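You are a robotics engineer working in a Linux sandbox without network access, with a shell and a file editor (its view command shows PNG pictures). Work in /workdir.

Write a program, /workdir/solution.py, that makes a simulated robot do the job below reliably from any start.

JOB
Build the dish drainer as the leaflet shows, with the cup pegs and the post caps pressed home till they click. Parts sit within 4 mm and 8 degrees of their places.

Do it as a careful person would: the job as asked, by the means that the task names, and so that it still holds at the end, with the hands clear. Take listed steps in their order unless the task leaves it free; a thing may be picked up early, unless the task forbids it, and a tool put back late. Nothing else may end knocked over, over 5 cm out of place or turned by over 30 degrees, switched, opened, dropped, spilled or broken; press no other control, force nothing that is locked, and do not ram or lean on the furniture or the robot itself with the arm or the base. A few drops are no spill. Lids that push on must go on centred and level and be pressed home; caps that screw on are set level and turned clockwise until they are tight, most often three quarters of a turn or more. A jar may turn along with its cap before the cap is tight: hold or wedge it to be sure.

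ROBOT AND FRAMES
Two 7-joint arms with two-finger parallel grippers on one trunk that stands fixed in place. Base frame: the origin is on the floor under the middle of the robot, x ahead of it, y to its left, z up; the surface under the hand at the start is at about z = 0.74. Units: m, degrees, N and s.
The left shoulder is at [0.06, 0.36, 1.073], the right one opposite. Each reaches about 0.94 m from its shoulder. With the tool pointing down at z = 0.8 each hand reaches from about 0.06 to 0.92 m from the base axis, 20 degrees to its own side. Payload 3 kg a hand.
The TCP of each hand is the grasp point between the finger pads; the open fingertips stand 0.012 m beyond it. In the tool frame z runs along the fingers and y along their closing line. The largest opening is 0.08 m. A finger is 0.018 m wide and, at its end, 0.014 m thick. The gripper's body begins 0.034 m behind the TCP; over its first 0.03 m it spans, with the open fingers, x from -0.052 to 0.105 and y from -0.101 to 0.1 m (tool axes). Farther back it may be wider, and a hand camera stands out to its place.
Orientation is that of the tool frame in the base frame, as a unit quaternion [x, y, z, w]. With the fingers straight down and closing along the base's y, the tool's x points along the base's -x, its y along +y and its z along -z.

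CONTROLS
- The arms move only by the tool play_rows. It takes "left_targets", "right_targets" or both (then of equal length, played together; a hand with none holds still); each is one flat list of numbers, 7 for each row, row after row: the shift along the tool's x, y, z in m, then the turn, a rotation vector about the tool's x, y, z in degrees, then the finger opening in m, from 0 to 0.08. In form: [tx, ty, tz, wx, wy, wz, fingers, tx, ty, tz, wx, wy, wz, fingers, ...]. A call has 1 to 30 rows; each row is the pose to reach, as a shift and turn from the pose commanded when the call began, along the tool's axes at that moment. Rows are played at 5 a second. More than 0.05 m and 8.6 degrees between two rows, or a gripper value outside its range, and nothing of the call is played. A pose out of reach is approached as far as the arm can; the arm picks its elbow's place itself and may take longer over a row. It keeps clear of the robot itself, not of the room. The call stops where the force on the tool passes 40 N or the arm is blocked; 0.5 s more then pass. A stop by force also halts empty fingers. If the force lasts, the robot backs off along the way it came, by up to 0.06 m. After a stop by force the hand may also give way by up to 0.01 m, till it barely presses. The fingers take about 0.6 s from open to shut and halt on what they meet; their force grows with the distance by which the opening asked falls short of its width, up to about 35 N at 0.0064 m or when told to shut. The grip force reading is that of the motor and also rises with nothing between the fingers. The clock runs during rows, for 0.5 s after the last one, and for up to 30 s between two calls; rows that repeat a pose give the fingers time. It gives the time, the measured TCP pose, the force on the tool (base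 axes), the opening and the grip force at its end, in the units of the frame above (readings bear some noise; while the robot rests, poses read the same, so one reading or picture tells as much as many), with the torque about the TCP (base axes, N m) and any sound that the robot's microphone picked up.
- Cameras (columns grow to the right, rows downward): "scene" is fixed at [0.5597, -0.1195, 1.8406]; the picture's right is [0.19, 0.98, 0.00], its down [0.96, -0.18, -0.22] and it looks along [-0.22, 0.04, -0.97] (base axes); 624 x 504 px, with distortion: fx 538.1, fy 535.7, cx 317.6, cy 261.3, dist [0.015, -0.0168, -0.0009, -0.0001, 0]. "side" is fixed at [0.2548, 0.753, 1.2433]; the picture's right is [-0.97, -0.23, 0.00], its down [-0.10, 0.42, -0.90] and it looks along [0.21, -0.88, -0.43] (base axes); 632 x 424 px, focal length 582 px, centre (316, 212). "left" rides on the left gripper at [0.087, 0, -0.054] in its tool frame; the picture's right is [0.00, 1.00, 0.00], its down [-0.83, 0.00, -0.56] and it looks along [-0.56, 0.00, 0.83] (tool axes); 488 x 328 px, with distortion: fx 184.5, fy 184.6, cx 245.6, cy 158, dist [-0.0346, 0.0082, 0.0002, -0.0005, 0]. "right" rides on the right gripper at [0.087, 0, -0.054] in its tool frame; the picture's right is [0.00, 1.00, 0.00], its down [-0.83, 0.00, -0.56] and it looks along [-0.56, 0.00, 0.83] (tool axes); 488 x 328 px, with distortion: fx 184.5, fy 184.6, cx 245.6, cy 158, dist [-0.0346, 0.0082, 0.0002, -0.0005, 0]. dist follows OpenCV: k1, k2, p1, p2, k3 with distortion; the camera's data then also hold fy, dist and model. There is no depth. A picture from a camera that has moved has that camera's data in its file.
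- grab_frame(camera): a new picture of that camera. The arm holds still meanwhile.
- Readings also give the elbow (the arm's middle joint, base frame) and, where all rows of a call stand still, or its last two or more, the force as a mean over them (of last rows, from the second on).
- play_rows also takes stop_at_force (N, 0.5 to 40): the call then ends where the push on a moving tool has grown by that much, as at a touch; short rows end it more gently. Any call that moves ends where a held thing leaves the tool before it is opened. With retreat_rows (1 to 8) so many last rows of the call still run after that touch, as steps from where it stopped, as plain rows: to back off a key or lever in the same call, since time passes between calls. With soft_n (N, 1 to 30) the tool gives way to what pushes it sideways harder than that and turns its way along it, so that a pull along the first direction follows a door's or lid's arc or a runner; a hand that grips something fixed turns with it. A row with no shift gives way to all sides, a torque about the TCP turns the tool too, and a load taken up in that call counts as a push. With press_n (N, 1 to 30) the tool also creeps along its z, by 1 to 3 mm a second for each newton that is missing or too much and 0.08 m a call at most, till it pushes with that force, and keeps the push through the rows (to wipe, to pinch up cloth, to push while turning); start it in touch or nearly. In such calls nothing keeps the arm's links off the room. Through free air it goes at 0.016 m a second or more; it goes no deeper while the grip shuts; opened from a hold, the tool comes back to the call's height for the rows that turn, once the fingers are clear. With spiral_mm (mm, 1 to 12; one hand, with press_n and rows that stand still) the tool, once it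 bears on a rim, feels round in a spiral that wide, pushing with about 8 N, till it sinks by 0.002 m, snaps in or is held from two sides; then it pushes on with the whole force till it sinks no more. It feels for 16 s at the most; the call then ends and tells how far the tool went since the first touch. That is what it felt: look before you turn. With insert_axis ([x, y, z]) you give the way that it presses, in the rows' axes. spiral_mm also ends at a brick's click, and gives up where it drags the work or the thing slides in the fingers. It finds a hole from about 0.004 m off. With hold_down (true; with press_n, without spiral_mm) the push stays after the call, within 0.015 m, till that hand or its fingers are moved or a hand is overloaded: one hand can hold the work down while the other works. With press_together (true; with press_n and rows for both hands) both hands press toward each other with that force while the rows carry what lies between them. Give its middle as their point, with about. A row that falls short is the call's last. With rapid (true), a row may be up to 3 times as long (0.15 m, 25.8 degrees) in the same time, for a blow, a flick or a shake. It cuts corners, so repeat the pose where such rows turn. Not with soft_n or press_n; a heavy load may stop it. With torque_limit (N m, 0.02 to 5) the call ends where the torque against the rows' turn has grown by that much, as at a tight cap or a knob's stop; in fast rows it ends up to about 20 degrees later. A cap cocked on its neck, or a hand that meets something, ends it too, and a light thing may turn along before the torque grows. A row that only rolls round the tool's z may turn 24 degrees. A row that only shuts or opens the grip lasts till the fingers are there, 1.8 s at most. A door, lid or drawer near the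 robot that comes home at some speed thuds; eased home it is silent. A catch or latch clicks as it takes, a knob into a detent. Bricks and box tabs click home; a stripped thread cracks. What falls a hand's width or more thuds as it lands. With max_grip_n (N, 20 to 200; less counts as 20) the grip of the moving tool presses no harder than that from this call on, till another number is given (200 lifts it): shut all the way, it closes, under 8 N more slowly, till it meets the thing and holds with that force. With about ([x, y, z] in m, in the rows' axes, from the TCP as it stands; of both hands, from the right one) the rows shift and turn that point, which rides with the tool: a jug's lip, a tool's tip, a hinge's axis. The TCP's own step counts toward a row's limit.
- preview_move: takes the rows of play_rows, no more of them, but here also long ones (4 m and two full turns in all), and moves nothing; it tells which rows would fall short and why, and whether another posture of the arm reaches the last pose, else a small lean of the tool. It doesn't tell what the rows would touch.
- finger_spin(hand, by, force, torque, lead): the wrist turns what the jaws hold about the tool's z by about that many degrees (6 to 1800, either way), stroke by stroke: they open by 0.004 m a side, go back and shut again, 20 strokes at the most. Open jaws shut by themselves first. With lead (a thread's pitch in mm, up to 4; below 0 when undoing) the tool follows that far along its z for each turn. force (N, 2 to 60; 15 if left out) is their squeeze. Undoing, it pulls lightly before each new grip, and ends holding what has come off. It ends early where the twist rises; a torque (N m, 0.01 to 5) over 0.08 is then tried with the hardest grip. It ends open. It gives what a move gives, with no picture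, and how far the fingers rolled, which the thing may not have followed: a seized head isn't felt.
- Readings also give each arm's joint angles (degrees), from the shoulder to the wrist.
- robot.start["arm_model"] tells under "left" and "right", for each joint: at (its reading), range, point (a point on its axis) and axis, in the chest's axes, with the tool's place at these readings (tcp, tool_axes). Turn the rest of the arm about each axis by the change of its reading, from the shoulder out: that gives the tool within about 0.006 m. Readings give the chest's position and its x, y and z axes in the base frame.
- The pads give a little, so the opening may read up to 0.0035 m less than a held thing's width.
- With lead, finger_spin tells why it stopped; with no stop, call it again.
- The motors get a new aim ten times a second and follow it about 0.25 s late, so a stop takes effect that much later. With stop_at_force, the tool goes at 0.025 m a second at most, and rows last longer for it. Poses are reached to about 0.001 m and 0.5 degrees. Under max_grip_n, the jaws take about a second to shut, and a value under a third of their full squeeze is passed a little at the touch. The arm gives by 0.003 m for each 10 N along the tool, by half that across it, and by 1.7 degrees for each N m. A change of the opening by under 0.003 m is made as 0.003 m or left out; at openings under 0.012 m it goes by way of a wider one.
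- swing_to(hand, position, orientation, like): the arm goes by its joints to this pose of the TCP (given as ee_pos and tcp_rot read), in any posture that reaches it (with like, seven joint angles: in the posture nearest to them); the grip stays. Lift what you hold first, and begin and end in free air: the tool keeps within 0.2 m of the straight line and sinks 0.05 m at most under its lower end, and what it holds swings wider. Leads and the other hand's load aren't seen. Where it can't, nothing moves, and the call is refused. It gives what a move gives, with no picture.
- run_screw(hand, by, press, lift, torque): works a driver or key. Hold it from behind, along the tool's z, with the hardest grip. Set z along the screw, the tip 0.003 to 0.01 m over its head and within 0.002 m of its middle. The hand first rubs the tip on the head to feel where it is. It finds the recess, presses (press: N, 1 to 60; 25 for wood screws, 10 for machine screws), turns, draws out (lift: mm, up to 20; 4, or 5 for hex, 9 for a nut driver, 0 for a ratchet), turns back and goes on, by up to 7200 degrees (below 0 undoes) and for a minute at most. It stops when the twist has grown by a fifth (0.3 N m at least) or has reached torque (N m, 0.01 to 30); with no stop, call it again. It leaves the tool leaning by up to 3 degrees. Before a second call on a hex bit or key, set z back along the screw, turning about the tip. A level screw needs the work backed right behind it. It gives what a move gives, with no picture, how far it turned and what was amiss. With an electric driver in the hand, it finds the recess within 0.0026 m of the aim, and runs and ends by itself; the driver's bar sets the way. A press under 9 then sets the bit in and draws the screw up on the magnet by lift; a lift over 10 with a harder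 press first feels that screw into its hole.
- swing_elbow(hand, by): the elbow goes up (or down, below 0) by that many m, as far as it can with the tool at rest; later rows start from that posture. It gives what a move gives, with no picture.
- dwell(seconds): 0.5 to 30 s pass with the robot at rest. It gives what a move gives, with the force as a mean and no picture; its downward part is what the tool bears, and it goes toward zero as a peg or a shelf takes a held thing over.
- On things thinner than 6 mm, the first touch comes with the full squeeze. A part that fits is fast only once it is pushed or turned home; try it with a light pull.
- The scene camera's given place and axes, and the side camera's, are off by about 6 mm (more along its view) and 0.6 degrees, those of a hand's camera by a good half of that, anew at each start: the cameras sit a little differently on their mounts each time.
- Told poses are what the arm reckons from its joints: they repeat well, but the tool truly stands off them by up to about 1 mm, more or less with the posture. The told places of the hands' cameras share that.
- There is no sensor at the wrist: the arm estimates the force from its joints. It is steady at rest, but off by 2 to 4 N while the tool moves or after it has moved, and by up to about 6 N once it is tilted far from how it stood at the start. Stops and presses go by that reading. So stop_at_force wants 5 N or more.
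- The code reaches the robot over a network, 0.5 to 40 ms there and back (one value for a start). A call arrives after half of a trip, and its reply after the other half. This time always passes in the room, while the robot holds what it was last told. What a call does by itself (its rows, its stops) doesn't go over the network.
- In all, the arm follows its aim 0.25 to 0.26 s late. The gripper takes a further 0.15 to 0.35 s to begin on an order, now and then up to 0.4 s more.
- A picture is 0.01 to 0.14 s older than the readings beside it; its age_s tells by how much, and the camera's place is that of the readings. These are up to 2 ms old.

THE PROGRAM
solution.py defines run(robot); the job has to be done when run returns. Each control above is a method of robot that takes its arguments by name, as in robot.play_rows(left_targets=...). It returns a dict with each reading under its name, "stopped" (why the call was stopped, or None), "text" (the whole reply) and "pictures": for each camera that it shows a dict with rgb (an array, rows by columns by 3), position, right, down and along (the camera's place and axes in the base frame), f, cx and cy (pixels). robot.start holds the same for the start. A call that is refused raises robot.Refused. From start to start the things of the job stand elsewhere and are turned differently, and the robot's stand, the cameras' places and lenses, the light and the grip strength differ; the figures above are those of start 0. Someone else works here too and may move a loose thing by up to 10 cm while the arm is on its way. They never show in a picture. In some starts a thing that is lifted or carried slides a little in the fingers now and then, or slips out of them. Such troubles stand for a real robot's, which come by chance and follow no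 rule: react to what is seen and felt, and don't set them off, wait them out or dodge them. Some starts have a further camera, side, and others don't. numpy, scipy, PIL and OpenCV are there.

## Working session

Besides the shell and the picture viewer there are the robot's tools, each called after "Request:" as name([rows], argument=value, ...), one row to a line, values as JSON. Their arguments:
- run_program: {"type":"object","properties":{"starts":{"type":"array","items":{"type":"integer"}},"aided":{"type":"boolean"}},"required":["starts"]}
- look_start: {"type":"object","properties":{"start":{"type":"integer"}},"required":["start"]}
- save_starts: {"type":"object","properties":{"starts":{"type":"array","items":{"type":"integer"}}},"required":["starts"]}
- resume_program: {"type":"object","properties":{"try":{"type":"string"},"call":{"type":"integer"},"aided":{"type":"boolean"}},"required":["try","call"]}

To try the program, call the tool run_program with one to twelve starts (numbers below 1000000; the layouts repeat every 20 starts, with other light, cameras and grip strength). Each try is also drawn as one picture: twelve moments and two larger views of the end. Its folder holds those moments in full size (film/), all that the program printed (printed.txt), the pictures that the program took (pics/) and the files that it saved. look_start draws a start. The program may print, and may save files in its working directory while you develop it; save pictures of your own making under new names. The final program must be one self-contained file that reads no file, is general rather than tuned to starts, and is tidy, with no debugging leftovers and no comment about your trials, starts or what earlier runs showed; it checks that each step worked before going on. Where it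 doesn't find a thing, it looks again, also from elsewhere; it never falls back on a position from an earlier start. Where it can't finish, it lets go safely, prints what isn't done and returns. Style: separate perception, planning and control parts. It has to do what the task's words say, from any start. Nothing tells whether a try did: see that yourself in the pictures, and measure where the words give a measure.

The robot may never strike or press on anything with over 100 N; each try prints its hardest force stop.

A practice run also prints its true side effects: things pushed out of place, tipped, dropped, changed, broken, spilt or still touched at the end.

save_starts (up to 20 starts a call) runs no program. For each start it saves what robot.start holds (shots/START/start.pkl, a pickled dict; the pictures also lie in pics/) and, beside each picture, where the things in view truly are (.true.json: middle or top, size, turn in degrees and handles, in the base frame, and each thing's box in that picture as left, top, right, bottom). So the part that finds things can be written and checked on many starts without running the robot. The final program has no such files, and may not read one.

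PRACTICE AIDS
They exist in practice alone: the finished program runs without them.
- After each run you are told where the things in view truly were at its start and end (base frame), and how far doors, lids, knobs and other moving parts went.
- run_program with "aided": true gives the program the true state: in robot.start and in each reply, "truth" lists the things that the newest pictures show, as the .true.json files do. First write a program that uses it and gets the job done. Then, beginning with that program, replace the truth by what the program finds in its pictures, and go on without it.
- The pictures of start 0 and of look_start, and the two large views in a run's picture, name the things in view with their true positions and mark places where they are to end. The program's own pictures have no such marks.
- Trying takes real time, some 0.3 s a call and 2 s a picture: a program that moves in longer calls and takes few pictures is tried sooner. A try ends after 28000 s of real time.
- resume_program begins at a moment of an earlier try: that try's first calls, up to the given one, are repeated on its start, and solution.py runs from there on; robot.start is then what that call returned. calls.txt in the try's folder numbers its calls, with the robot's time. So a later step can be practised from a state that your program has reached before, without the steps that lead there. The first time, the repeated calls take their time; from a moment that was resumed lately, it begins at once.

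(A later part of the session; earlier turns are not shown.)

Request:
run_program(starts=[32,33,34,35,36,37,38,39,40,41,42,43])

```text
start 32: the program ran to its end; ended at 1139 s after 572 calls; force stops 0; side effects: none; picture: runs/033_start32/film.png
truly, at the start (base frame, m): drainer base middle [0.508, -0.158, 0.755], turned -95.0 degrees; plate hoop middle [0.516, -0.401, 0.791], turned -90.0 degrees; corner post middle [0.536, 0.219, 0.809], turned -90.0 degrees; plate hoop middle [0.516, -0.447, 0.791], turned -90.0 degrees; corner post middle [0.536, 0.173, 0.809], turned -90.0 degrees; plate hoop middle [0.516, -0.493, 0.791], turned -90.0 degrees; corner post middle [0.536, 0.127, 0.809], turned -90.0 degrees; plate hoop middle [0.516, -0.539, 0.791], turned -90.0 degrees; corner post middle [0.536, 0.081, 0.809], turned -90.0 degrees; cutlery pot middle [0.322, -0.437, 0.79], turned -18.0 degrees; side rail middle [0.29, -0.153, 0.747], turned -89.0 degrees; cutlery pot middle [0.347, -0.542, 0.79], turned -2.0 degrees; side rail middle [0.354, -0.202, 0.747], turned -91.0 degrees; cup peg middle [0.466, 0.219, 0.792], turned -90.0 degrees; post cap middle [0.578, 0.086, 0.749], turned -18.0 degrees; cup peg middle [0.466, 0.173, 0.792], turned -90.0 degrees
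truly, at the end (base frame, m): drainer base middle [0.508, -0.158, 0.755], turned -95.0 degrees; plate hoop middle [0.52, -0.019, 0.797], turned -95.0 degrees; corner post middle [0.44, 0.013, 0.816], turned -110.0 degrees; plate hoop middle [0.517, -0.053, 0.797], turned -95.0 degrees; corner post middle [0.412, -0.315, 0.816], turned -155.0 degrees; plate hoop middle [0.514, -0.084, 0.797], turned -95.0 degrees; corner post middle [0.603, -0.001, 0.816], turned -140.0 degrees; plate hoop middle [0.511, -0.121, 0.797], turned -95.0 degrees; corner post middle [0.576, -0.329, 0.816], turned -155.0 degrees; cutlery pot middle [0.463, -0.281, 0.8], turned 143.0 degrees; side rail middle [0.589, -0.165, 0.862], turned -95.0 degrees; cutlery pot middle [0.531, -0.286, 0.8], turned 24.0 degrees; side rail middle [0.426, -0.151, 0.862], turned -95.0 degrees; cup peg middle [0.47, -0.159, 0.799], turned -110.0 degrees; post cap middle [0.44, 0.013, 0.878], turned -73.0 degrees; cup peg middle [0.466, -0.217, 0.799], turned -112.0 degrees

start 33: the program ran to its end; ended at 1641 s after 726 calls; force stops 0; side effects: none; picture: runs/033_start33/film.png
truly, at the start (base frame, m): drainer base middle [0.479, -0.129, 0.755], turned -91.0 degrees; plate hoop middle [0.516, -0.351, 0.791], turned -90.0 degrees; corner post middle [0.536, 0.269, 0.809], turned -90.0 degrees; plate hoop middle [0.516, -0.397, 0.791], turned -90.0 degrees; corner post middle [0.536, 0.223, 0.809], turned -90.0 degrees; plate hoop middle [0.516, -0.443, 0.791], turned -90.0 degrees; corner post middle [0.536, 0.177, 0.809], turned -90.0 degrees; plate hoop middle [0.516, -0.489, 0.791], turned -90.0 degrees; corner post middle [0.536, 0.131, 0.809], turned -90.0 degrees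; cutlery pot middle [0.397, -0.406, 0.79], turned -74.0 degrees; side rail middle [0.284, -0.087, 0.747], turned -90.0 degrees; cutlery pot middle [0.308, -0.425, 0.79], turned -136.0 degrees; side rail middle [0.345, -0.129, 0.747], turned -89.0 degrees; cup peg middle [0.466, 0.269, 0.792], turned -90.0 degrees; post cap middle [0.552, 0.344, 0.749], turned 115.0 degrees; cup peg middle [0.466, 0.223, 0.792], turned -90.0 degrees
truly, at the end (base frame, m): drainer base middle [0.479, -0.129, 0.755], turned -91.0 degrees; plate hoop middle [0.482, 0.01, 0.797], turned -91.0 degrees; corner post middle [0.401, 0.038, 0.816], turned -106.0 degrees; plate hoop middle [0.481, -0.021, 0.797], turned -91.0 degrees; corner post middle [0.393, -0.293, 0.816], turned -151.0 degrees; plate hoop middle [0.481, -0.058, 0.797], turned -91.0 degrees; corner post middle [0.565, 0.033, 0.816], turned -139.0 degrees; plate hoop middle [0.48, -0.091, 0.797], turned -91.0 degrees; corner post middle [0.557, -0.296, 0.816], turned -151.0 degrees; cutlery pot middle [0.51, -0.256, 0.8], turned -61.0 degrees; side rail middle [0.561, -0.132, 0.862], turned -91.0 degrees; cutlery pot middle [0.442, -0.254, 0.8], turned 103.0 degrees; side rail middle [0.397, -0.127, 0.862], turned -91.0 degrees; cup peg middle [0.441, -0.133, 0.799], turned -106.0 degrees; post cap middle [0.393, -0.293, 0.878], turned -16.0 degrees; cup peg middle [0.44, -0.191, 0.799], turned -106.0 degrees
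Gave up: no further post cap was found that the hands can get at.
Not fitted: 1 x post cap

start 34: the program ran to its end; ended at 866 s after 497 calls; force stops 0; side effects: none; picture: runs/033_start34/film.png
truly, at the start (base frame, m): drainer base middle [0.488, -0.271, 0.755], turned -90.0 degrees; plate hoop middle [0.516, -0.501, 0.791], turned -90.0 degrees; corner post middle [0.536, 0.119, 0.809], turned -90.0 degrees; plate hoop middle [0.516, -0.547, 0.791], turned -90.0 degrees; corner post middle [0.536, 0.073, 0.809], turned -90.0 degrees; plate hoop middle [0.516, -0.593, 0.791], turned -90.0 degrees; corner post middle [0.536, 0.027, 0.809], turned -90.0 degrees; plate hoop middle [0.516, -0.639, 0.791], turned -90.0 degrees; corner post middle [0.536, -0.019, 0.809], turned -90.0 degrees; cutlery pot middle [0.358, -0.518, 0.79], turned -96.0 degrees; side rail middle [0.287, -0.223, 0.747], turned -91.0 degrees; cutlery pot middle [0.318, -0.597, 0.79], turned -79.0 degrees; side rail middle [0.352, -0.293, 0.747], turned -91.0 degrees; cup peg middle [0.466, 0.119, 0.792], turned -90.0 degrees; post cap middle [0.394, -0.016, 0.749], turned 43.0 degrees; cup peg middle [0.466, 0.073, 0.792], turned -90.0 degrees
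truly, at the end (base frame, m): drainer base middle [0.488, -0.271, 0.755], turned -90.0 degrees; plate hoop middle [0.488, -0.132, 0.797], turned -90.0 degrees; corner post middle [0.406, -0.436, 0.816], turned -150.0 degrees; plate hoop middle [0.488, -0.166, 0.797], turned -90.0 degrees; corner post middle [0.407, -0.106, 0.816], turned -90.0 degrees; plate hoop middle [0.488, -0.2, 0.797], turned -90.0 degrees; corner post middle [0.571, -0.107, 0.816], turned -45.0 degrees; plate hoop middle [0.488, -0.234, 0.797], turned -90.0 degrees; corner post middle [0.57, -0.437, 0.816], turned -149.0 degrees; cutlery pot middle [0.522, -0.398, 0.8], turned -81.0 degrees; side rail middle [0.406, -0.271, 0.862], turned -90.0 degrees; cutlery pot middle [0.454, -0.397, 0.8], turned -79.0 degrees; side rail middle [0.57, -0.271, 0.862], turned -90.0 degrees; cup peg middle [0.451, -0.276, 0.799], turned -90.0 degrees; post cap middle [0.571, -0.107, 0.878], turned 43.0 degrees; cup peg middle [0.45, -0.333, 0.799], turned -91.0 degrees

start 35: the program ran to its end; ended at 835 s after 475 calls; force stops 0; side effects: none; picture: runs/033_start35/film.png
truly, at the start (base frame, m): drainer base middle [0.506, -0.19, 0.755], turned -93.0 degrees; plate hoop middle [0.516, -0.451, 0.791], turned -90.0 degrees; corner post middle [0.536, 0.169, 0.809], turned -90.0 degrees; plate hoop middle [0.516, -0.497, 0.791], turned -90.0 degrees; corner post middle [0.536, 0.123, 0.809], turned -90.0 degrees; plate hoop middle [0.516, -0.543, 0.791], turned -90.0 degrees; corner post middle [0.536, 0.077, 0.809], turned -90.0 degrees; plate hoop middle [0.516, -0.589, 0.791], turned -90.0 degrees; corner post middle [0.536, 0.031, 0.809], turned -90.0 degrees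; cutlery pot middle [0.385, -0.446, 0.79], turned -57.0 degrees; side rail middle [0.287, -0.223, 0.747], turned -85.0 degrees; cutlery pot middle [0.386, -0.542, 0.79], turned 145.0 degrees; side rail middle [0.348, -0.21, 0.747], turned -87.0 degrees; cup peg middle [0.466, 0.169, 0.792], turned -90.0 degrees; post cap middle [0.315, 0.099, 0.749], turned 25.0 degrees; cup peg middle [0.466, 0.123, 0.792], turned -90.0 degrees
truly, at the end (base frame, m): drainer base middle [0.506, -0.19, 0.755], turned -93.0 degrees; plate hoop middle [0.514, -0.05, 0.797], turned 87.0 degrees; corner post middle [0.434, -0.021, 0.816], turned -93.0 degrees; plate hoop middle [0.512, -0.084, 0.797], turned -93.0 degrees; corner post middle [0.415, -0.35, 0.816], turned -153.0 degrees; plate hoop middle [0.51, -0.118, 0.797], turned -93.0 degrees; corner post middle [0.597, -0.03, 0.816], turned -49.0 degrees; plate hoop middle [0.508, -0.152, 0.797], turned -93.0 degrees; corner post middle [0.579, -0.359, 0.816], turned -154.0 degrees; cutlery pot middle [0.532, -0.318, 0.8], turned -45.0 degrees; side rail middle [0.424, -0.186, 0.862], turned -93.0 degrees; cutlery pot middle [0.465, -0.314, 0.8], turned 142.0 degrees; side rail middle [0.588, -0.195, 0.862], turned -93.0 degrees; cup peg middle [0.469, -0.192, 0.799], turned -95.0 degrees; post cap middle [0.597, -0.031, 0.878], turned -34.0 degrees; cup peg middle [0.465, -0.25, 0.799], turned -110.0 degrees

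start 36: the program ran to its end; ended at 861 s after 486 calls; force stops 0; side effects: none; picture: runs/033_start36/film.png
truly, at the start (base frame, m): drainer base middle [0.509, -0.175, 0.755], turned -91.0 degrees; plate hoop middle [0.516, -0.401, 0.791], turned -90.0 degrees; corner post middle [0.536, 0.219, 0.809], turned -90.0 degrees; plate hoop middle [0.516, -0.447, 0.791], turned -90.0 degrees; corner post middle [0.536, 0.173, 0.809], turned -90.0 degrees; plate hoop middle [0.516, -0.493, 0.791], turned -90.0 degrees; corner post middle [0.536, 0.127, 0.809], turned -90.0 degrees; plate hoop middle [0.516, -0.539, 0.791], turned -90.0 degrees; corner post middle [0.536, 0.081, 0.809], turned -90.0 degrees; cutlery pot middle [0.339, -0.42, 0.79], turned -54.0 degrees; side rail middle [0.296, -0.178, 0.747], turned -91.0 degrees; cutlery pot middle [0.35, -0.575, 0.79], turned -21.0 degrees; side rail middle [0.357, -0.155, 0.747], turned -87.0 degrees; cup peg middle [0.466, 0.219, 0.792], turned -90.0 degrees; post cap middle [0.344, 0.157, 0.749], turned 43.0 degrees; cup peg middle [0.466, 0.173, 0.792], turned -90.0 degrees
truly, at the end (base frame, m): drainer base middle [0.509, -0.175, 0.755], turned -91.0 degrees; plate hoop middle [0.511, -0.035, 0.797], turned -91.0 degrees; corner post middle [0.429, -0.008, 0.816], turned -106.0 degrees; plate hoop middle [0.51, -0.069, 0.797], turned -91.0 degrees; corner post middle [0.425, -0.338, 0.816], turned -147.0 degrees; plate hoop middle [0.51, -0.101, 0.797], turned -91.0 degrees; corner post middle [0.593, -0.011, 0.816], turned -132.0 degrees; plate hoop middle [0.509, -0.139, 0.797], turned -91.0 degrees; corner post middle [0.588, -0.341, 0.816], turned -149.0 degrees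; cutlery pot middle [0.541, -0.301, 0.8], turned -24.0 degrees; side rail middle [0.591, -0.176, 0.862], turned -91.0 degrees; cutlery pot middle [0.474, -0.3, 0.8], turned 60.0 degrees; side rail middle [0.426, -0.174, 0.862], turned -91.0 degrees; cup peg middle [0.471, -0.178, 0.799], turned -106.0 degrees; post cap middle [0.593, -0.011, 0.878], turned 93.0 degrees; cup peg middle [0.47, -0.236, 0.799], turned -106.0 degrees

start 37: the program ran to its end; ended at 1820 s after 824 calls; force stops 0; side effects: none; picture: runs/033_start37/film.png
truly, at the start (base frame, m): drainer base middle [0.509, -0.161, 0.755], turned -93.0 degrees; plate hoop middle [0.516, -0.401, 0.791], turned -90.0 degrees; corner post middle [0.536, 0.219, 0.809], turned -90.0 degrees; plate hoop middle [0.516, -0.447, 0.791], turned -90.0 degrees; corner post middle [0.536, 0.173, 0.809], turned -90.0 degrees; plate hoop middle [0.516, -0.493, 0.791], turned -90.0 degrees; corner post middle [0.536, 0.127, 0.809], turned -90.0 degrees; plate hoop middle [0.516, -0.539, 0.791], turned -90.0 degrees; corner post middle [0.536, 0.081, 0.809], turned -90.0 degrees; cutlery pot middle [0.298, -0.395, 0.79], turned 91.0 degrees; side rail middle [0.292, -0.126, 0.747], turned -87.0 degrees; cutlery pot middle [0.327, -0.497, 0.79], turned 52.0 degrees; side rail middle [0.359, -0.238, 0.747], turned 91.0 degrees; cup peg middle [0.466, 0.219, 0.792], turned -90.0 degrees; post cap middle [0.365, 0.136, 0.749], turned 32.0 degrees; cup peg middle [0.466, 0.173, 0.792], turned -90.0 degrees
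truly, at the end (base frame, m): drainer base middle [0.509, -0.161, 0.755], turned -93.0 degrees; plate hoop middle [0.518, -0.018, 0.797], turned -93.0 degrees; corner post middle [0.437, 0.009, 0.816], turned -108.0 degrees; plate hoop middle [0.516, -0.055, 0.797], turned -93.0 degrees; corner post middle [0.417, -0.32, 0.816], turned -149.0 degrees; plate hoop middle [0.514, -0.089, 0.797], turned -93.0 degrees; corner post middle [0.601, -0.001, 0.816], turned -138.0 degrees; plate hoop middle [0.512, -0.123, 0.797], turned -93.0 degrees; corner post middle [0.581, -0.33, 0.816], turned -153.0 degrees; cutlery pot middle [0.468, -0.285, 0.8], turned -63.0 degrees; side rail middle [0.592, -0.165, 0.862], turned -93.0 degrees; cutlery pot middle [0.535, -0.289, 0.8], turned 93.0 degrees; side rail middle [0.427, -0.155, 0.862], turned 86.0 degrees; cup peg middle [0.471, -0.162, 0.799], turned 46.0 degrees; post cap middle [0.601, -0.001, 0.878], turned 86.0 degrees; cup peg middle [0.468, -0.221, 0.799], turned -109.0 degrees

start 38: the program ran to its end; ended at 826 s after 489 calls; force stops 0; side effects: none; picture: runs/033_start38/film.png
truly, at the start (base frame, m): drainer base middle [0.611, -0.055, 0.755], turned -90.0 degrees; plate hoop middle [0.616, -0.301, 0.791], turned -90.0 degrees; corner post middle [0.636, 0.319, 0.809], turned -90.0 degrees; plate hoop middle [0.616, -0.347, 0.791], turned -90.0 degrees; corner post middle [0.636, 0.273, 0.809], turned -90.0 degrees; plate hoop middle [0.616, -0.393, 0.791], turned -90.0 degrees; corner post middle [0.636, 0.227, 0.809], turned -90.0 degrees; plate hoop middle [0.616, -0.439, 0.791], turned -90.0 degrees; corner post middle [0.636, 0.181, 0.809], turned -90.0 degrees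; cutlery pot middle [0.404, -0.297, 0.79], turned 27.0 degrees; side rail middle [0.386, -0.065, 0.747], turned -92.0 degrees; cutlery pot middle [0.44, -0.421, 0.79], turned 116.0 degrees; side rail middle [0.469, -0.012, 0.747], turned -94.0 degrees; cup peg middle [0.566, 0.319, 0.792], turned -90.0 degrees; post cap middle [0.748, 0.237, 0.749], turned -161.0 degrees; cup peg middle [0.566, 0.273, 0.792], turned -90.0 degrees
truly, at the end (base frame, m): drainer base middle [0.611, -0.055, 0.755], turned -90.0 degrees; plate hoop middle [0.611, 0.084, 0.797], turned -90.0 degrees; corner post middle [0.528, 0.109, 0.816], turned -105.0 degrees; plate hoop middle [0.611, 0.053, 0.797], turned -90.0 degrees; corner post middle [0.531, -0.221, 0.816], turned -149.0 degrees; plate hoop middle [0.611, 0.016, 0.797], turned -90.0 degrees; corner post middle [0.692, 0.11, 0.816], turned -45.0 degrees; plate hoop middle [0.611, -0.018, 0.797], turned -90.0 degrees; corner post middle [0.695, -0.22, 0.816], turned -102.0 degrees; cutlery pot middle [0.646, -0.182, 0.8], turned 42.0 degrees; side rail middle [0.693, -0.055, 0.862], turned -90.0 degrees; cutlery pot middle [0.579, -0.181, 0.8], turned 102.0 degrees; side rail middle [0.529, -0.056, 0.862], turned -90.0 degrees; cup peg middle [0.574, -0.06, 0.799], turned -106.0 degrees; post cap middle [0.692, 0.11, 0.878], turned -168.0 degrees; cup peg middle [0.575, -0.118, 0.799], turned -105.0 degrees

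start 39: the program ran to its end; ended at 936 s after 517 calls; force stops 0; side effects: none; picture: runs/033_start39/film.png
truly, at the start (base frame, m): drainer base middle [0.498, -0.243, 0.755], turned -95.0 degrees; plate hoop middle [0.516, -0.501, 0.791], turned -90.0 degrees; corner post middle [0.536, 0.119, 0.809], turned -90.0 degrees; plate hoop middle [0.516, -0.547, 0.791], turned -90.0 degrees; corner post middle [0.536, 0.073, 0.809], turned -90.0 degrees; plate hoop middle [0.516, -0.593, 0.791], turned -90.0 degrees; corner post middle [0.536, 0.027, 0.809], turned -90.0 degrees; plate hoop middle [0.516, -0.639, 0.791], turned -90.0 degrees; corner post middle [0.536, -0.019, 0.809], turned -90.0 degrees; cutlery pot middle [0.699, -0.547, 0.79], turned -134.0 degrees; side rail middle [0.302, -0.155, 0.747], turned 93.0 degrees; cutlery pot middle [0.344, -0.598, 0.79], turned -100.0 degrees; side rail middle [0.352, -0.273, 0.747], turned -90.0 degrees; cup peg middle [0.466, 0.119, 0.792], turned -90.0 degrees; post cap middle [0.356, 0.177, 0.749], turned -134.0 degrees; cup peg middle [0.466, 0.073, 0.792], turned -90.0 degrees
truly, at the end (base frame, m): drainer base middle [0.498, -0.243, 0.755], turned -95.0 degrees; plate hoop middle [0.511, -0.101, 0.797], turned -95.0 degrees; corner post middle [0.402, -0.4, 0.816], turned -153.0 degrees; plate hoop middle [0.508, -0.138, 0.797], turned -95.0 degrees; corner post middle [0.431, -0.072, 0.816], turned -94.0 degrees; plate hoop middle [0.504, -0.172, 0.797], turned -95.0 degrees; corner post middle [0.594, -0.086, 0.816], turned -50.0 degrees; plate hoop middle [0.501, -0.206, 0.797], turned -95.0 degrees; corner post middle [0.565, -0.415, 0.816], turned -154.0 degrees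; cutlery pot middle [0.521, -0.371, 0.8], turned -125.0 degrees; side rail middle [0.58, -0.25, 0.862], turned 85.0 degrees; cutlery pot middle [0.453, -0.366, 0.8], turned -104.0 degrees; side rail middle [0.416, -0.236, 0.862], turned -95.0 degrees; cup peg middle [0.46, -0.244, 0.799], turned -95.0 degrees; post cap middle [0.402, -0.4, 0.878], turned -80.0 degrees; cup peg middle [0.455, -0.302, 0.799], turned -109.0 degrees

start 40: the program ran to its end; ended at 836 s after 471 calls; force stops 0; side effects: none; picture: runs/033_start40/film.png
truly, at the start (base frame, m): drainer base middle [0.497, -0.105, 0.755], turned -91.0 degrees; plate hoop middle [0.516, -0.351, 0.791], turned -90.0 degrees; corner post middle [0.536, 0.269, 0.809], turned -90.0 degrees; plate hoop middle [0.516, -0.397, 0.791], turned -90.0 degrees; corner post middle [0.536, 0.223, 0.809], turned -90.0 degrees; plate hoop middle [0.516, -0.443, 0.791], turned -90.0 degrees; corner post middle [0.536, 0.177, 0.809], turned -90.0 degrees; plate hoop middle [0.516, -0.489, 0.791], turned -90.0 degrees; corner post middle [0.536, 0.131, 0.809], turned -90.0 degrees; cutlery pot middle [0.367, -0.387, 0.79], turned -129.0 degrees; side rail middle [0.293, -0.209, 0.747], turned -87.0 degrees; cutlery pot middle [0.418, -0.504, 0.79], turned 91.0 degrees; side rail middle [0.338, -0.111, 0.747], turned -91.0 degrees; cup peg middle [0.466, 0.269, 0.792], turned -90.0 degrees; post cap middle [0.371, 0.18, 0.749], turned -102.0 degrees; cup peg middle [0.466, 0.223, 0.792], turned -90.0 degrees
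truly, at the end (base frame, m): drainer base middle [0.498, -0.105, 0.755], turned -91.0 degrees; plate hoop middle [0.501, 0.038, 0.797], turned 89.0 degrees; corner post middle [0.419, 0.062, 0.816], turned -107.0 degrees; plate hoop middle [0.5, 0.004, 0.797], turned -91.0 degrees; corner post middle [0.412, -0.268, 0.816], turned -152.0 degrees; plate hoop middle [0.499, -0.033, 0.797], turned -91.0 degrees; corner post middle [0.583, 0.058, 0.816], turned -136.0 degrees; plate hoop middle [0.498, -0.067, 0.797], turned -91.0 degrees; corner post middle [0.576, -0.271, 0.816], turned -152.0 degrees; cutlery pot middle [0.529, -0.232, 0.8], turned -115.0 degrees; side rail middle [0.416, -0.103, 0.862], turned -91.0 degrees; cutlery pot middle [0.46, -0.23, 0.8], turned -149.0 degrees; side rail middle [0.58, -0.107, 0.862], turned -91.0 degrees; cup peg middle [0.46, -0.108, 0.799], turned -107.0 degrees; post cap middle [0.583, 0.058, 0.878], turned -169.0 degrees; cup peg middle [0.458, -0.166, 0.799], turned -106.0 degrees

start 41: the program ran to its end; ended at 1371 s after 644 calls; force stops 1, the hardest at 40 N; side effects: none; picture: runs/033_start41/film.png
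truly, at the start (base frame, m): drainer base middle [0.498, -0.256, 0.755], turned -96.0 degrees; plate hoop middle [0.516, -0.501, 0.791], turned -90.0 degrees; corner post middle [0.536, 0.119, 0.809], turned -90.0 degrees; plate hoop middle [0.516, -0.547, 0.791], turned -90.0 degrees; corner post middle [0.536, 0.073, 0.809], turned -90.0 degrees; plate hoop middle [0.516, -0.593, 0.791], turned -90.0 degrees; corner post middle [0.536, 0.027, 0.809], turned -90.0 degrees; plate hoop middle [0.516, -0.639, 0.791], turned -90.0 degrees; corner post middle [0.536, -0.019, 0.809], turned -90.0 degrees; cutlery pot middle [0.402, -0.552, 0.79], turned -57.0 degrees; side rail middle [0.301, -0.244, 0.747], turned -85.0 degrees; cutlery pot middle [0.314, -0.611, 0.79], turned 3.0 degrees; side rail middle [0.353, -0.26, 0.747], turned -90.0 degrees; cup peg middle [0.466, 0.119, 0.792], turned -90.0 degrees; post cap middle [0.357, 0.069, 0.749], turned 150.0 degrees; cup peg middle [0.466, 0.073, 0.792], turned -90.0 degrees
truly, at the end (base frame, m): drainer base middle [0.498, -0.256, 0.755], turned -96.0 degrees; plate hoop middle [0.509, -0.148, 0.797], turned -96.0 degrees; corner post middle [0.401, -0.413, 0.816], turned -155.0 degrees; plate hoop middle [0.505, -0.185, 0.797], turned -95.0 degrees; corner post middle [0.432, -0.084, 0.816], turned -95.0 degrees; plate hoop middle [0.502, -0.219, 0.797], turned -95.0 degrees; corner post middle [0.596, -0.099, 0.816], turned -140.0 degrees; plate hoop middle [0.512, -0.114, 0.797], turned -96.0 degrees; corner post middle [0.564, -0.428, 0.816], turned -155.0 degrees; cutlery pot middle [0.52, -0.385, 0.8], turned -32.0 degrees; side rail middle [0.58, -0.263, 0.862], turned -95.0 degrees; cutlery pot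 middle [0.452, -0.378, 0.8], turned -3.0 degrees; side rail middle [0.417, -0.248, 0.862], turned -95.0 degrees; cup peg middle [0.46, -0.257, 0.799], turned -96.0 degrees; post cap middle [0.564, -0.428, 0.878], turned -160.0 degrees; cup peg middle [0.455, -0.314, 0.799], turned -95.0 degrees

start 42: the program ran to its end; ended at 859 s after 492 calls; force stops 0; side effects: none; picture: runs/033_start42/film.png
truly, at the start (base frame, m): drainer base middle [0.5, -0.155, 0.755], turned -85.0 degrees; plate hoop middle [0.516, -0.401, 0.791], turned -90.0 degrees; corner post middle [0.536, 0.219, 0.809], turned -90.0 degrees; plate hoop middle [0.516, -0.447, 0.791], turned -90.0 degrees; corner post middle [0.536, 0.173, 0.809], turned -90.0 degrees; plate hoop middle [0.516, -0.493, 0.791], turned -90.0 degrees; corner post middle [0.536, 0.127, 0.809], turned -90.0 degrees; plate hoop middle [0.516, -0.539, 0.791], turned -90.0 degrees; corner post middle [0.536, 0.081, 0.809], turned -90.0 degrees; cutlery pot middle [0.379, -0.404, 0.79], turned 0.0 degrees; side rail middle [0.29, -0.201, 0.747], turned -95.0 degrees; cutlery pot middle [0.648, -0.465, 0.79], turned 160.0 degrees; side rail middle [0.355, -0.139, 0.747], turned -89.0 degrees; cup peg middle [0.466, 0.219, 0.792], turned -90.0 degrees; post cap middle [0.369, 0.093, 0.749], turned -127.0 degrees; cup peg middle [0.466, 0.173, 0.792], turned -90.0 degrees
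truly, at the end (base frame, m): drainer base middle [0.5, -0.155, 0.755], turned -85.0 degrees; plate hoop middle [0.487, -0.016, 0.797], turned -85.0 degrees; corner post middle [0.404, 0.002, 0.816], turned -100.0 degrees; plate hoop middle [0.49, -0.05, 0.797], turned -85.0 degrees; corner post middle [0.432, -0.327, 0.816], turned -145.0 degrees; plate hoop middle [0.493, -0.084, 0.797], turned -85.0 degrees; corner post middle [0.567, 0.016, 0.816], turned -130.0 degrees; plate hoop middle [0.496, -0.118, 0.797], turned -85.0 degrees; corner post middle [0.595, -0.313, 0.816], turned -145.0 degrees; cutlery pot middle [0.476, -0.283, 0.8], turned -9.0 degrees; side rail middle [0.418, -0.162, 0.862], turned -85.0 degrees; cutlery pot middle [0.545, -0.278, 0.8], turned 180.0 degrees; side rail middle [0.582, -0.148, 0.862], turned -85.0 degrees; cup peg middle [0.462, -0.163, 0.799], turned -100.0 degrees; post cap middle [0.567, 0.016, 0.878], turned -142.0 degrees; cup peg middle [0.467, -0.221, 0.799], turned -116.0 degrees

start 43: the program ran to its end; ended at 980 s after 539 calls; force stops 0; side effects: none; picture: runs/033_start43/film.png
truly, at the start (base frame, m): drainer base middle [0.535, -0.078, 0.755], turned -92.0 degrees; plate hoop middle [0.566, -0.301, 0.791], turned -90.0 degrees; corner post middle [0.586, 0.319, 0.809], turned -90.0 degrees; plate hoop middle [0.566, -0.347, 0.791], turned -90.0 degrees; corner post middle [0.586, 0.273, 0.809], turned -90.0 degrees; plate hoop middle [0.566, -0.393, 0.791], turned -90.0 degrees; corner post middle [0.586, 0.227, 0.809], turned -90.0 degrees; plate hoop middle [0.566, -0.439, 0.791], turned -90.0 degrees; corner post middle [0.586, 0.181, 0.809], turned -90.0 degrees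; cutlery pot middle [0.418, -0.371, 0.79], turned -70.0 degrees; side rail middle [0.331, -0.141, 0.747], turned -89.0 degrees; cutlery pot middle [0.408, -0.451, 0.79], turned -4.0 degrees; side rail middle [0.39, -0.053, 0.747], turned -94.0 degrees; cup peg middle [0.516, 0.319, 0.792], turned -90.0 degrees; post cap middle [0.441, 0.169, 0.749], turned 51.0 degrees; cup peg middle [0.516, 0.273, 0.792], turned -90.0 degrees
truly, at the end (base frame, m): drainer base middle [0.535, -0.078, 0.755], turned -92.0 degrees; plate hoop middle [0.541, 0.062, 0.797], turned -92.0 degrees; corner post middle [0.46, 0.09, 0.816], turned -108.0 degrees; plate hoop middle [0.539, 0.031, 0.797], turned -92.0 degrees; corner post middle [0.447, -0.239, 0.816], turned -33.0 degrees; plate hoop middle [0.538, -0.006, 0.797], turned -92.0 degrees; corner post middle [0.623, 0.084, 0.816], turned -33.0 degrees; plate hoop middle [0.537, -0.04, 0.797], turned -92.0 degrees; corner post middle [0.611, -0.246, 0.816], turned -152.0 degrees; cutlery pot middle [0.565, -0.206, 0.8], turned -87.0 degrees; side rail middle [0.618, -0.081, 0.862], turned -92.0 degrees; cutlery pot middle [0.497, -0.202, 0.8], turned 24.0 degrees; side rail middle [0.454, -0.075, 0.862], turned -92.0 degrees; cup peg middle [0.498, -0.081, 0.799], turned -107.0 degrees; post cap middle [0.447, -0.239, 0.878], turned 39.0 degrees; cup peg middle [0.496, -0.138, 0.799], turned -108.0 degrees
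```

```bash
cd /workdir; for f in runs/033*/log.txt; do echo == $f; grep -E 'SLIP|TROUBLE|FOUND|RESCUE|HOPELESS|NUDGE|SWING|LAY|CLOSER|OFFER|ASIDE|blocked|passe' $f | cut -c1-150 | sed 's/ 0.7400//'; done
```

```text
== runs/033_start32/log.txt
015 CLOSER side rail (0.3548 -0.2031 -1.2) 0.69
020 ASIDE side rail 0 left (0.3549 -0.2029 -1.2) (0.3499 -0.2029 0.7400 -1.2) [0.8 t180 o33] [0.8 t180 o33]
033 SWING right (0.5176 -0.0244 0.9548 175.6) [72 29 -30 102 161 -33 -113]
150 SLIP side rail (0.3508 -0.2039 0.7859 88.9)
150 TROUBLE a side rail has gone astray
160 FOUND side rail [0.35 -0.2 0.75] 0 None
171 SWING left (0.3773 0.6795 1.0815 179.9) [-134 73 115 130 -60 96 2]
192 NUDGE post cap right (0.5775 0.0859 0.7730 -38.6) [141 40 0] [1.43 1.8 0] True
194 TROUBLE a post cap has gone astray
204 FOUND post cap [0.59 0.1 0.75] 0 None
== runs/033_start33/log.txt
015 ASIDE side rail 0 left (0.2840 -0.0866 0.0) (0.2790 -0.0866 0.7400 0.0) [0.8 t180 o33] [0.8 t180 o33]
020 ASIDE side rail 0 left (0.3452 -0.1287 1.2) (0.3252 -0.1287 0.7400 1.2) [1.5 t180 o26] [0.8 t180 o33]
164 TROUBLE a post cap has gone astray
174 FOUND post cap [0.41 0.08 0.75] 0 None
188 HOPELESS post cap [0.41 0.08 0.75]
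188 TROUBLE a post cap has gone astray
== runs/033_start34/log.txt
015 CLOSER side rail (0.2870 -0.2228 -1.0) 0.75
020 ASIDE side rail 0 right (0.3516 -0.2928 -1.2) (0.3316 -0.2128 0.7400 -1.2) [2.4 t0 o33] [2.1 t0 o29]
== runs/033_start35/log.txt
159 SWING left (0.3824 0.6810 1.0778 179.8) [-145 50 114 132 -46 79 -9]
166 SWING right (0.3799 -0.6793 1.0798 -179.8) [-143 54 114 131 -48 82 -7]
== runs/033_start36/log.txt
102 SWING right (0.3799 -0.6805 1.0791 -179.8) [92 22 -140 135 16 63 -58]
155 SWING right (0.3799 -0.6801 1.0795 -179.8) [-150 44 116 132 -40 75 -14]
== runs/033_start37/log.txt
015 ASIDE side rail 0 left (0.3581 -0.2374 1.2) (0.3531 -0.2174 0.7400 1.2) [0.8 t180 o33] [0.8 t180 o33]
020 ASIDE post cap 0 right (0.4110 0.0657 0.0) (0.3910 0.0857 0.7400 0.0) [2.1 t15 o37] [0.0 t20 o37]
027 SLIP plate hoop (0.5151 -0.4017 0.8635 -180.0)
027 TROUBLE a plate hoop has gone astray
037 FOUND plate hoop [0.51 -0.4 0.79] 6 None
045 SWING right (0.5142 -0.0273 0.9207 -179.3) [75 35 -34 100 164 -33 -117]
093 SLIP cup peg (0.4127 0.0770 0.8736 177.2)
093 TROUBLE a cup peg has gone astray
103 FOUND cup peg [0.41 0.06 0.75] 94 None
103 RESCUE cup peg 3 right 10.0 False skew 0 [] [-5.8 -0.01 53.5] [73.3 11.3 0] 0.027000000000000003
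107 LAY cup peg (0.3203 0.0097 0.7559 -93.0) [87 10 -0] 95
123 FOUND cup peg [0.32 0.01 0.75] 93 None
123 RESCUE cup peg 3 left 1.9 True skew 0 [] [-6 -0 38] [-93.5 3.09 -0] 0.027000000000000003
127 OFFER left [3 10 36 153 137 72 -172]
132 SLIP cup peg (0.4691 -0.1609 0.8657 -168.4)
132 TROUBLE a cup peg has gone astray
142 FOUND cup peg [0.48 -0.16 0.77] 88 None
142 RESCUE cup peg 3 right 11.0 False skew 0 [] [-8.23 0.04 95.8] [14.3 -27.9 0] 0.027000000000000003
144 TROUBLE the hand did not get to its place
144 SWING right (0.4184 -0.1769 1.0501 -166.1) [-123 14 162 136 150 -33 -133]
144 RESCUE cup peg 3 left 11.2 False skew 0 [] [-8.23 0.05 95.8] [14.1 -29.4 0] 0.027000000000000003
148 LAY cup peg (0.3203 -0.0097 0.7705 86.7) [-93.3 -20 -0] 80
149 SWING left (0.3765 0.6814 1.0770 -179.8) [-145 53 114 132 -47 81 -8]
159 FOUND cup peg [0.32 -0.05 0.75] 93 None
159 RESCUE cup peg 3 right 8.5 False skew 0 [] [-8 0 91] [86.6 3.39 -0] 0.023
163 LAY cup peg (0.3783 -0.0097 0.7566 131.5) [-48.5 -0 -0] 90
174 FOUND cup peg [0.35 0.02 0.75] 92 None
174 RESCUE cup peg 3 left 1.4 True skew 0 [] [-6 -0 38] [-48.1 1.94 0] 0.027000000000000003
178 OFFER left [-5 11 44 153 136 71 -173]
256 SWING left (0.3795 0.6802 1.0788 -180.0) [-140 60 114 131 -53 87 -4]
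265 TROUBLE a post cap has gone astray
275 FOUND post cap [0.31 0.15 0.75] 0 None
282 SWING right (0.3782 -0.6798 1.0833 179.8) [-146 50 116 132 -45 79 -10]
== runs/033_start38/log.txt
015 ASIDE side rail 0 right (0.4688 -0.0140 -4.0) (0.4538 -0.0140 0.7400 -4.0) [0.8 t0 o33] [0.8 t0 o33]
== runs/033_start39/log.txt
015 ASIDE side rail 0 left (0.3034 -0.1551 2.7) (0.2984 -0.1551 0.7400 -5.0) [0.7 t180 o33] [0.8 t180 o33]
020 ASIDE side rail 0 left (0.3530 -0.2736 0.4) (0.3430 -0.2536 0.7400 0.4) [0.8 t180 o33] [0.8 t180 o33]
169 SWING left (0.3774 0.6790 1.0806 -179.8) [-147 49 116 133 -44 78 -10]
== runs/033_start40/log.txt
== runs/033_start41/log.txt
015 ASIDE side rail 0 left (0.3531 -0.2618 0.2) (0.3481 -0.2018 0.7400 0.2) [0.8 t180 o33] [0.8 t180 o33]
019 SLIP side rail (0.3478 -0.2018 0.8080 90.4)
019 TROUBLE a side rail has gone astray
029 FOUND side rail [0.38 -0.2 0.75] 0 None
037 SWING right (0.5105 -0.1204 1.0162 174.4) [83 15 -48 114 164 -33 -125]
048 SLIP plate hoop (0.5165 -0.5474 0.8591 -179.9)
048 TROUBLE a plate hoop has gone astray
058 FOUND plate hoop [0.52 -0.54 0.79] 6 None
137 SWING right (0.3796 -0.6785 1.0798 180.0) [94 22 -142 135 15 63 -57]
164 NUDGE side rail right (0.3786 -0.2843 0.7660 179.3) [-0.68 -0 0] [-2.3 0.03 0] True
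166 TROUBLE a side rail has gone astray
176 FOUND side rail [0.36 -0.2 0.75] 0 None
176 RESCUE side rail 1 left 29.1 False skew -45 [post cap] [-1.46 124 14.7] [-138 15 0] 0.0618700576850888
176 ASIDE post cap 0 right (0.3798 -0.0212 0.0) (0.3798 -0.0012 0.7400 0.0) [3.9 t65 o37] [1.2 t55 o37]
177 TROUBLE a post cap has gone astray
187 FOUND post cap [0.41 -0.01 0.75] 0 None
187 RESCUE side rail 1 left 19.2 False skew -45 [] [-1.46 124 14.7] [-138 15 -0] 0.0618700576850888
190    ! left [] stopped in row 1 (left hand): the force on the tool passed its limit at 40 N (the readings are from after the stop) (0.3660 -0.0766 0
191 LAY side rail (0.3275 -0.1255 0.7687 85.2) [-94.8 -0 -0] 15
202 FOUND side rail [0.32 -0.26 0.75] 0 None
227 SWING right (0.3780 -0.6794 1.0801 179.9) [-148 48 116 133 -43 78 -11]
241 SWING right (0.3804 -0.6800 1.0782 -179.8) [-141 58 114 131 -50 85 -5]
== runs/033_start42/log.txt
015 ASIDE side rail 0 left (0.3544 -0.1392 1.4) (0.3444 -0.1392 0.7400 5.1) [0.8 t180 o33] [0.7 t180 o33]
164 SWING left (0.3786 0.6799 1.0793 -179.9) [-144 52 114 132 -47 81 -8]
== runs/033_start43/log.txt
015 CLOSER cutlery pot (0.4091 -0.4525 0.0) 0.6
020 CLOSER post cap (0.5891 0.4451 -0.0) 0.75
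025 ASIDE side rail 0 right (0.3909 -0.0546 -3.3) (0.3809 -0.0546 0.7400 -3.3) [0.8 t0 o33] [0.8 t0 o33]
185 TROUBLE a post cap has gone astray
195 FOUND post cap [0.56 0.39 0.75] 0 None
```

```bash
cd /workdir; sed -n '/^16[0-9]/,/^190/p' runs/033_start33/log.txt | cut -c1-170 | head -60; cat dev/sv.py; python3 dev/sv.py sc=1.3 cols=2 033_start33 170 171 172 173
```

```text
160  base (0.4784 -0.1286 0.7403 -1.2)|0.86,334
160    ! right [heard: snap] stopped in row 18 (right hand): F (0.5578 -0.2950 0.8846 -106.4) [1.4 -0.5 2]
160    push 0.872 (0.5578 -0.2950 0.8846 -106.4) [1.4 -0.5 2]
160  seated 0.6 1 [1.13 0.02]
162  base (0.4781 -0.1287 0.7401 -1.2)|0.91,371
162  check (0.5568 -0.2949 0.8685 -1.2)|0.91,138 [0.3 0.22 -0.6 0.86 -0.04 -0.01]
162 INSTALL post cap 1 left 1.3 (0.3779 0.1313 0.7400 0.0) lean 0 [0.5 t300 o37] [0.7 t285 o37]
162    elbow right 0.003 [-47 -17 2 135 1 61 -46]
162    elbow left 0.03 [-26 -17 -18 135 -6 62 -40]
163  high (0.3776 0.1308 0.7409 -60.0)|0.99,69 [0 0]
164  low (0.3748 0.1333 0.7409 -60.0)|0.14,69 (0.3775 0.1310 0.7417 -60.0)|0.54,138 [0 0]
164 TROUBLE a post cap has gone astray
164    elbow left 0.031 [-27 -18 -18 136 -6 61 -41]
164 HUNT post cap [0.38 0.13 0.75]
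164    elbow left 0.031 [-27 -18 -18 136 -6 61 -41]
169    stray post cap [0.41 0.08 0.75] 3 0.98 251 True True
169    stray post cap [0.41 0.08 0.75] 87 0.78 369 False True
169    elbow left -0.062 [8 -17 40 143 25 63 32]
174  base (0.4797 -0.1292 0.7404 -1.1)|0.75,1167
174    stray post cap [0.41 0.08 0.75] 1 0.88 364 True True
174    stray post cap [0.41 0.08 0.75] 1 0.87 247 False True
174 FOUND post cap [0.41 0.08 0.75] 0 None
174 INSTALL post cap 1 left 3.3 (0.3404 0.3943 0.7400 0.0) lean 10 [0.3 t5 o37] [0.7 t290 o37]
174    elbow left -0.001 [6 -1 45 155 -9 23 59]
175  high (0.3403 0.3931 0.7408 5.0)|1.00,69 [0 0]
176  low (0.3402 0.3933 0.7408 5.0)|0.94,69 (0.3403 0.3933 0.7406 5.0)|0.96,138 [0 0]
176  grip 0.0218 [1.1 1 1.8]
177   route [0.34 0.39 0.57 0.03] [0.8 0.8 0.8 0.81 0.81 0.81 0.85 0.9 0.93]
178  base (0.4792 -0.1295 0.7405 -1.1)|0.93,233
179  base (0.4793 -0.1296 0.7404 -1.1)|0.93,477
179    ! left [heard: snap] stopped in row 18 (left hand): F (0.5658 0.0323 0.8869 108.6) [-1.4 0 -0.2]
179    push 0.8746 (0.5658 0.0323 0.8869 108.6) [-1.4 0 -0.2]
179  seated 0.2 1 [0.48 -1.41]
181  base (0.4789 -0.1297 0.7403 -1.2)|0.93,457
181  check (0.5646 0.0325 0.8691 -1.3)|0.80,138 [-0.49 -1.15 -0.15 -0.41 -0.3 -0.13]
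181 INSTALL post cap 2 left 4.5 (0.5527 0.3452 0.7400 -0.0) lean -10 [1.5 t60 o37] [0.6 t290 o37]
181    elbow left 0.036 [11 18 26 103 -14 70 -28]
182  high (0.5523 0.3446 0.7405 60.0)|1.00,69 [-0 0]
183  low (0.5522 0.3450 0.7405 60.0)|0.99,71 (0.5521 0.3446 0.7408 60.0)|0.99,140 [-0 0]
183  grip 0.0221 [-1 0.2 1]
184   route [0.55 0.34 0.33 0.09 0.33 -0.03 0.33 -0.16 0.39 -0.29] [0.98 0.93 0.88 0.83 0.83 0.88 0.89 0.88 0.87 0.87 0.86 0.87 0.87 0.91 0.92 0.92 0.94]
185  base (0.4779 -0.1288 0.7404 -1.0)|0.83,117
186  base (0.4780 -0.1288 0.7405 -1.0)|0.85,205
186    ! left [heard: snap]  (0.3929 -0.2939 0.8862 108.9) [0.8 2.3 20.6]
186    push 0.874 (0.3929 -0.2939 0.8862 108.9) [0.8 2.3 20.6]
186  seated 0.3 1 [-0.13 -0.62]
188  base (0.4782 -0.1291 0.7404 -1.0)|0.86,201
188  check (0.3934 -0.2927 0.8697 -1.2)|0.88,140 [0.61 -0.62 0.27 1.93 -0.34 -0.17]
188 HOPELESS post cap [0.41 0.08 0.75]
188 TROUBLE a post cap has gone astray
188    elbow left 0.002 [-44 -17 -1 135 -0 61 -45]
188 HUNT post cap [0.41 0.08 0.75]
188    elbow left 0.002 [-44 -17 -1 135 -0 61 -45]
193    stray post cap [0.5 -0.16 0.88] 97 0.55 394 True True
193    elbow left 0.018 [-33 -16 -11 135 -3 62 -42]
193    elbow right 0.003 [-47 -17 2 135 1 61 -46]
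198  base (0.4786 -0.1289 0.7399 -1.2)|0.82,1130
198    stray post cap [0.54 -0.16 0.75] 93 0.51 338 True False
198 HUNT post cap [0.42 0.08 0.74]
198    elbow right 0.006 [-49 -17 3 136 1 61 -46]
import sys,pickle,cv2,numpy as np
# usage: sv.py run n n n run n n ...  -> montage of views
ims=[];d=None;sc=1;cols=3;crop=None
for a in sys.argv[1:]:
    if a.startswith('sc='): sc=float(a[3:]); continue
    if a.startswith('cols='): cols=int(a[5:]); continue
    if a.startswith('crop='): crop=list(map(int,a[5:].split(','))); continue
    if not a.isdigit(): d=a; continue
    p=pickle.load(open(f'/workdir/runs/{d}/v{int(a):03d}.pkl','rb')); im=cv2.imdecode(p['png'],1)[:,:,::-1]
    im=cv2.resize(im,(488,328)) if im.shape[1]!=488 else im
    if crop: im=im[crop[2]:crop[3],crop[0]:crop[1]]
    im=cv2.resize(im,None,fx=sc,fy=sc,interpolation=cv2.INTER_CUBIC).copy()
    cv2.putText(im,f'{d} {a}',(3,12),0,.45,(0,255,255),1); ims.append(im)
while len(ims)%cols: ims.append(ims[0]*0)
cv2.imwrite('/workdir/pics/a.png',np.vstack([np.hstack(ims[i:i+cols]) for i in range(0,len(ims),cols)]))
```

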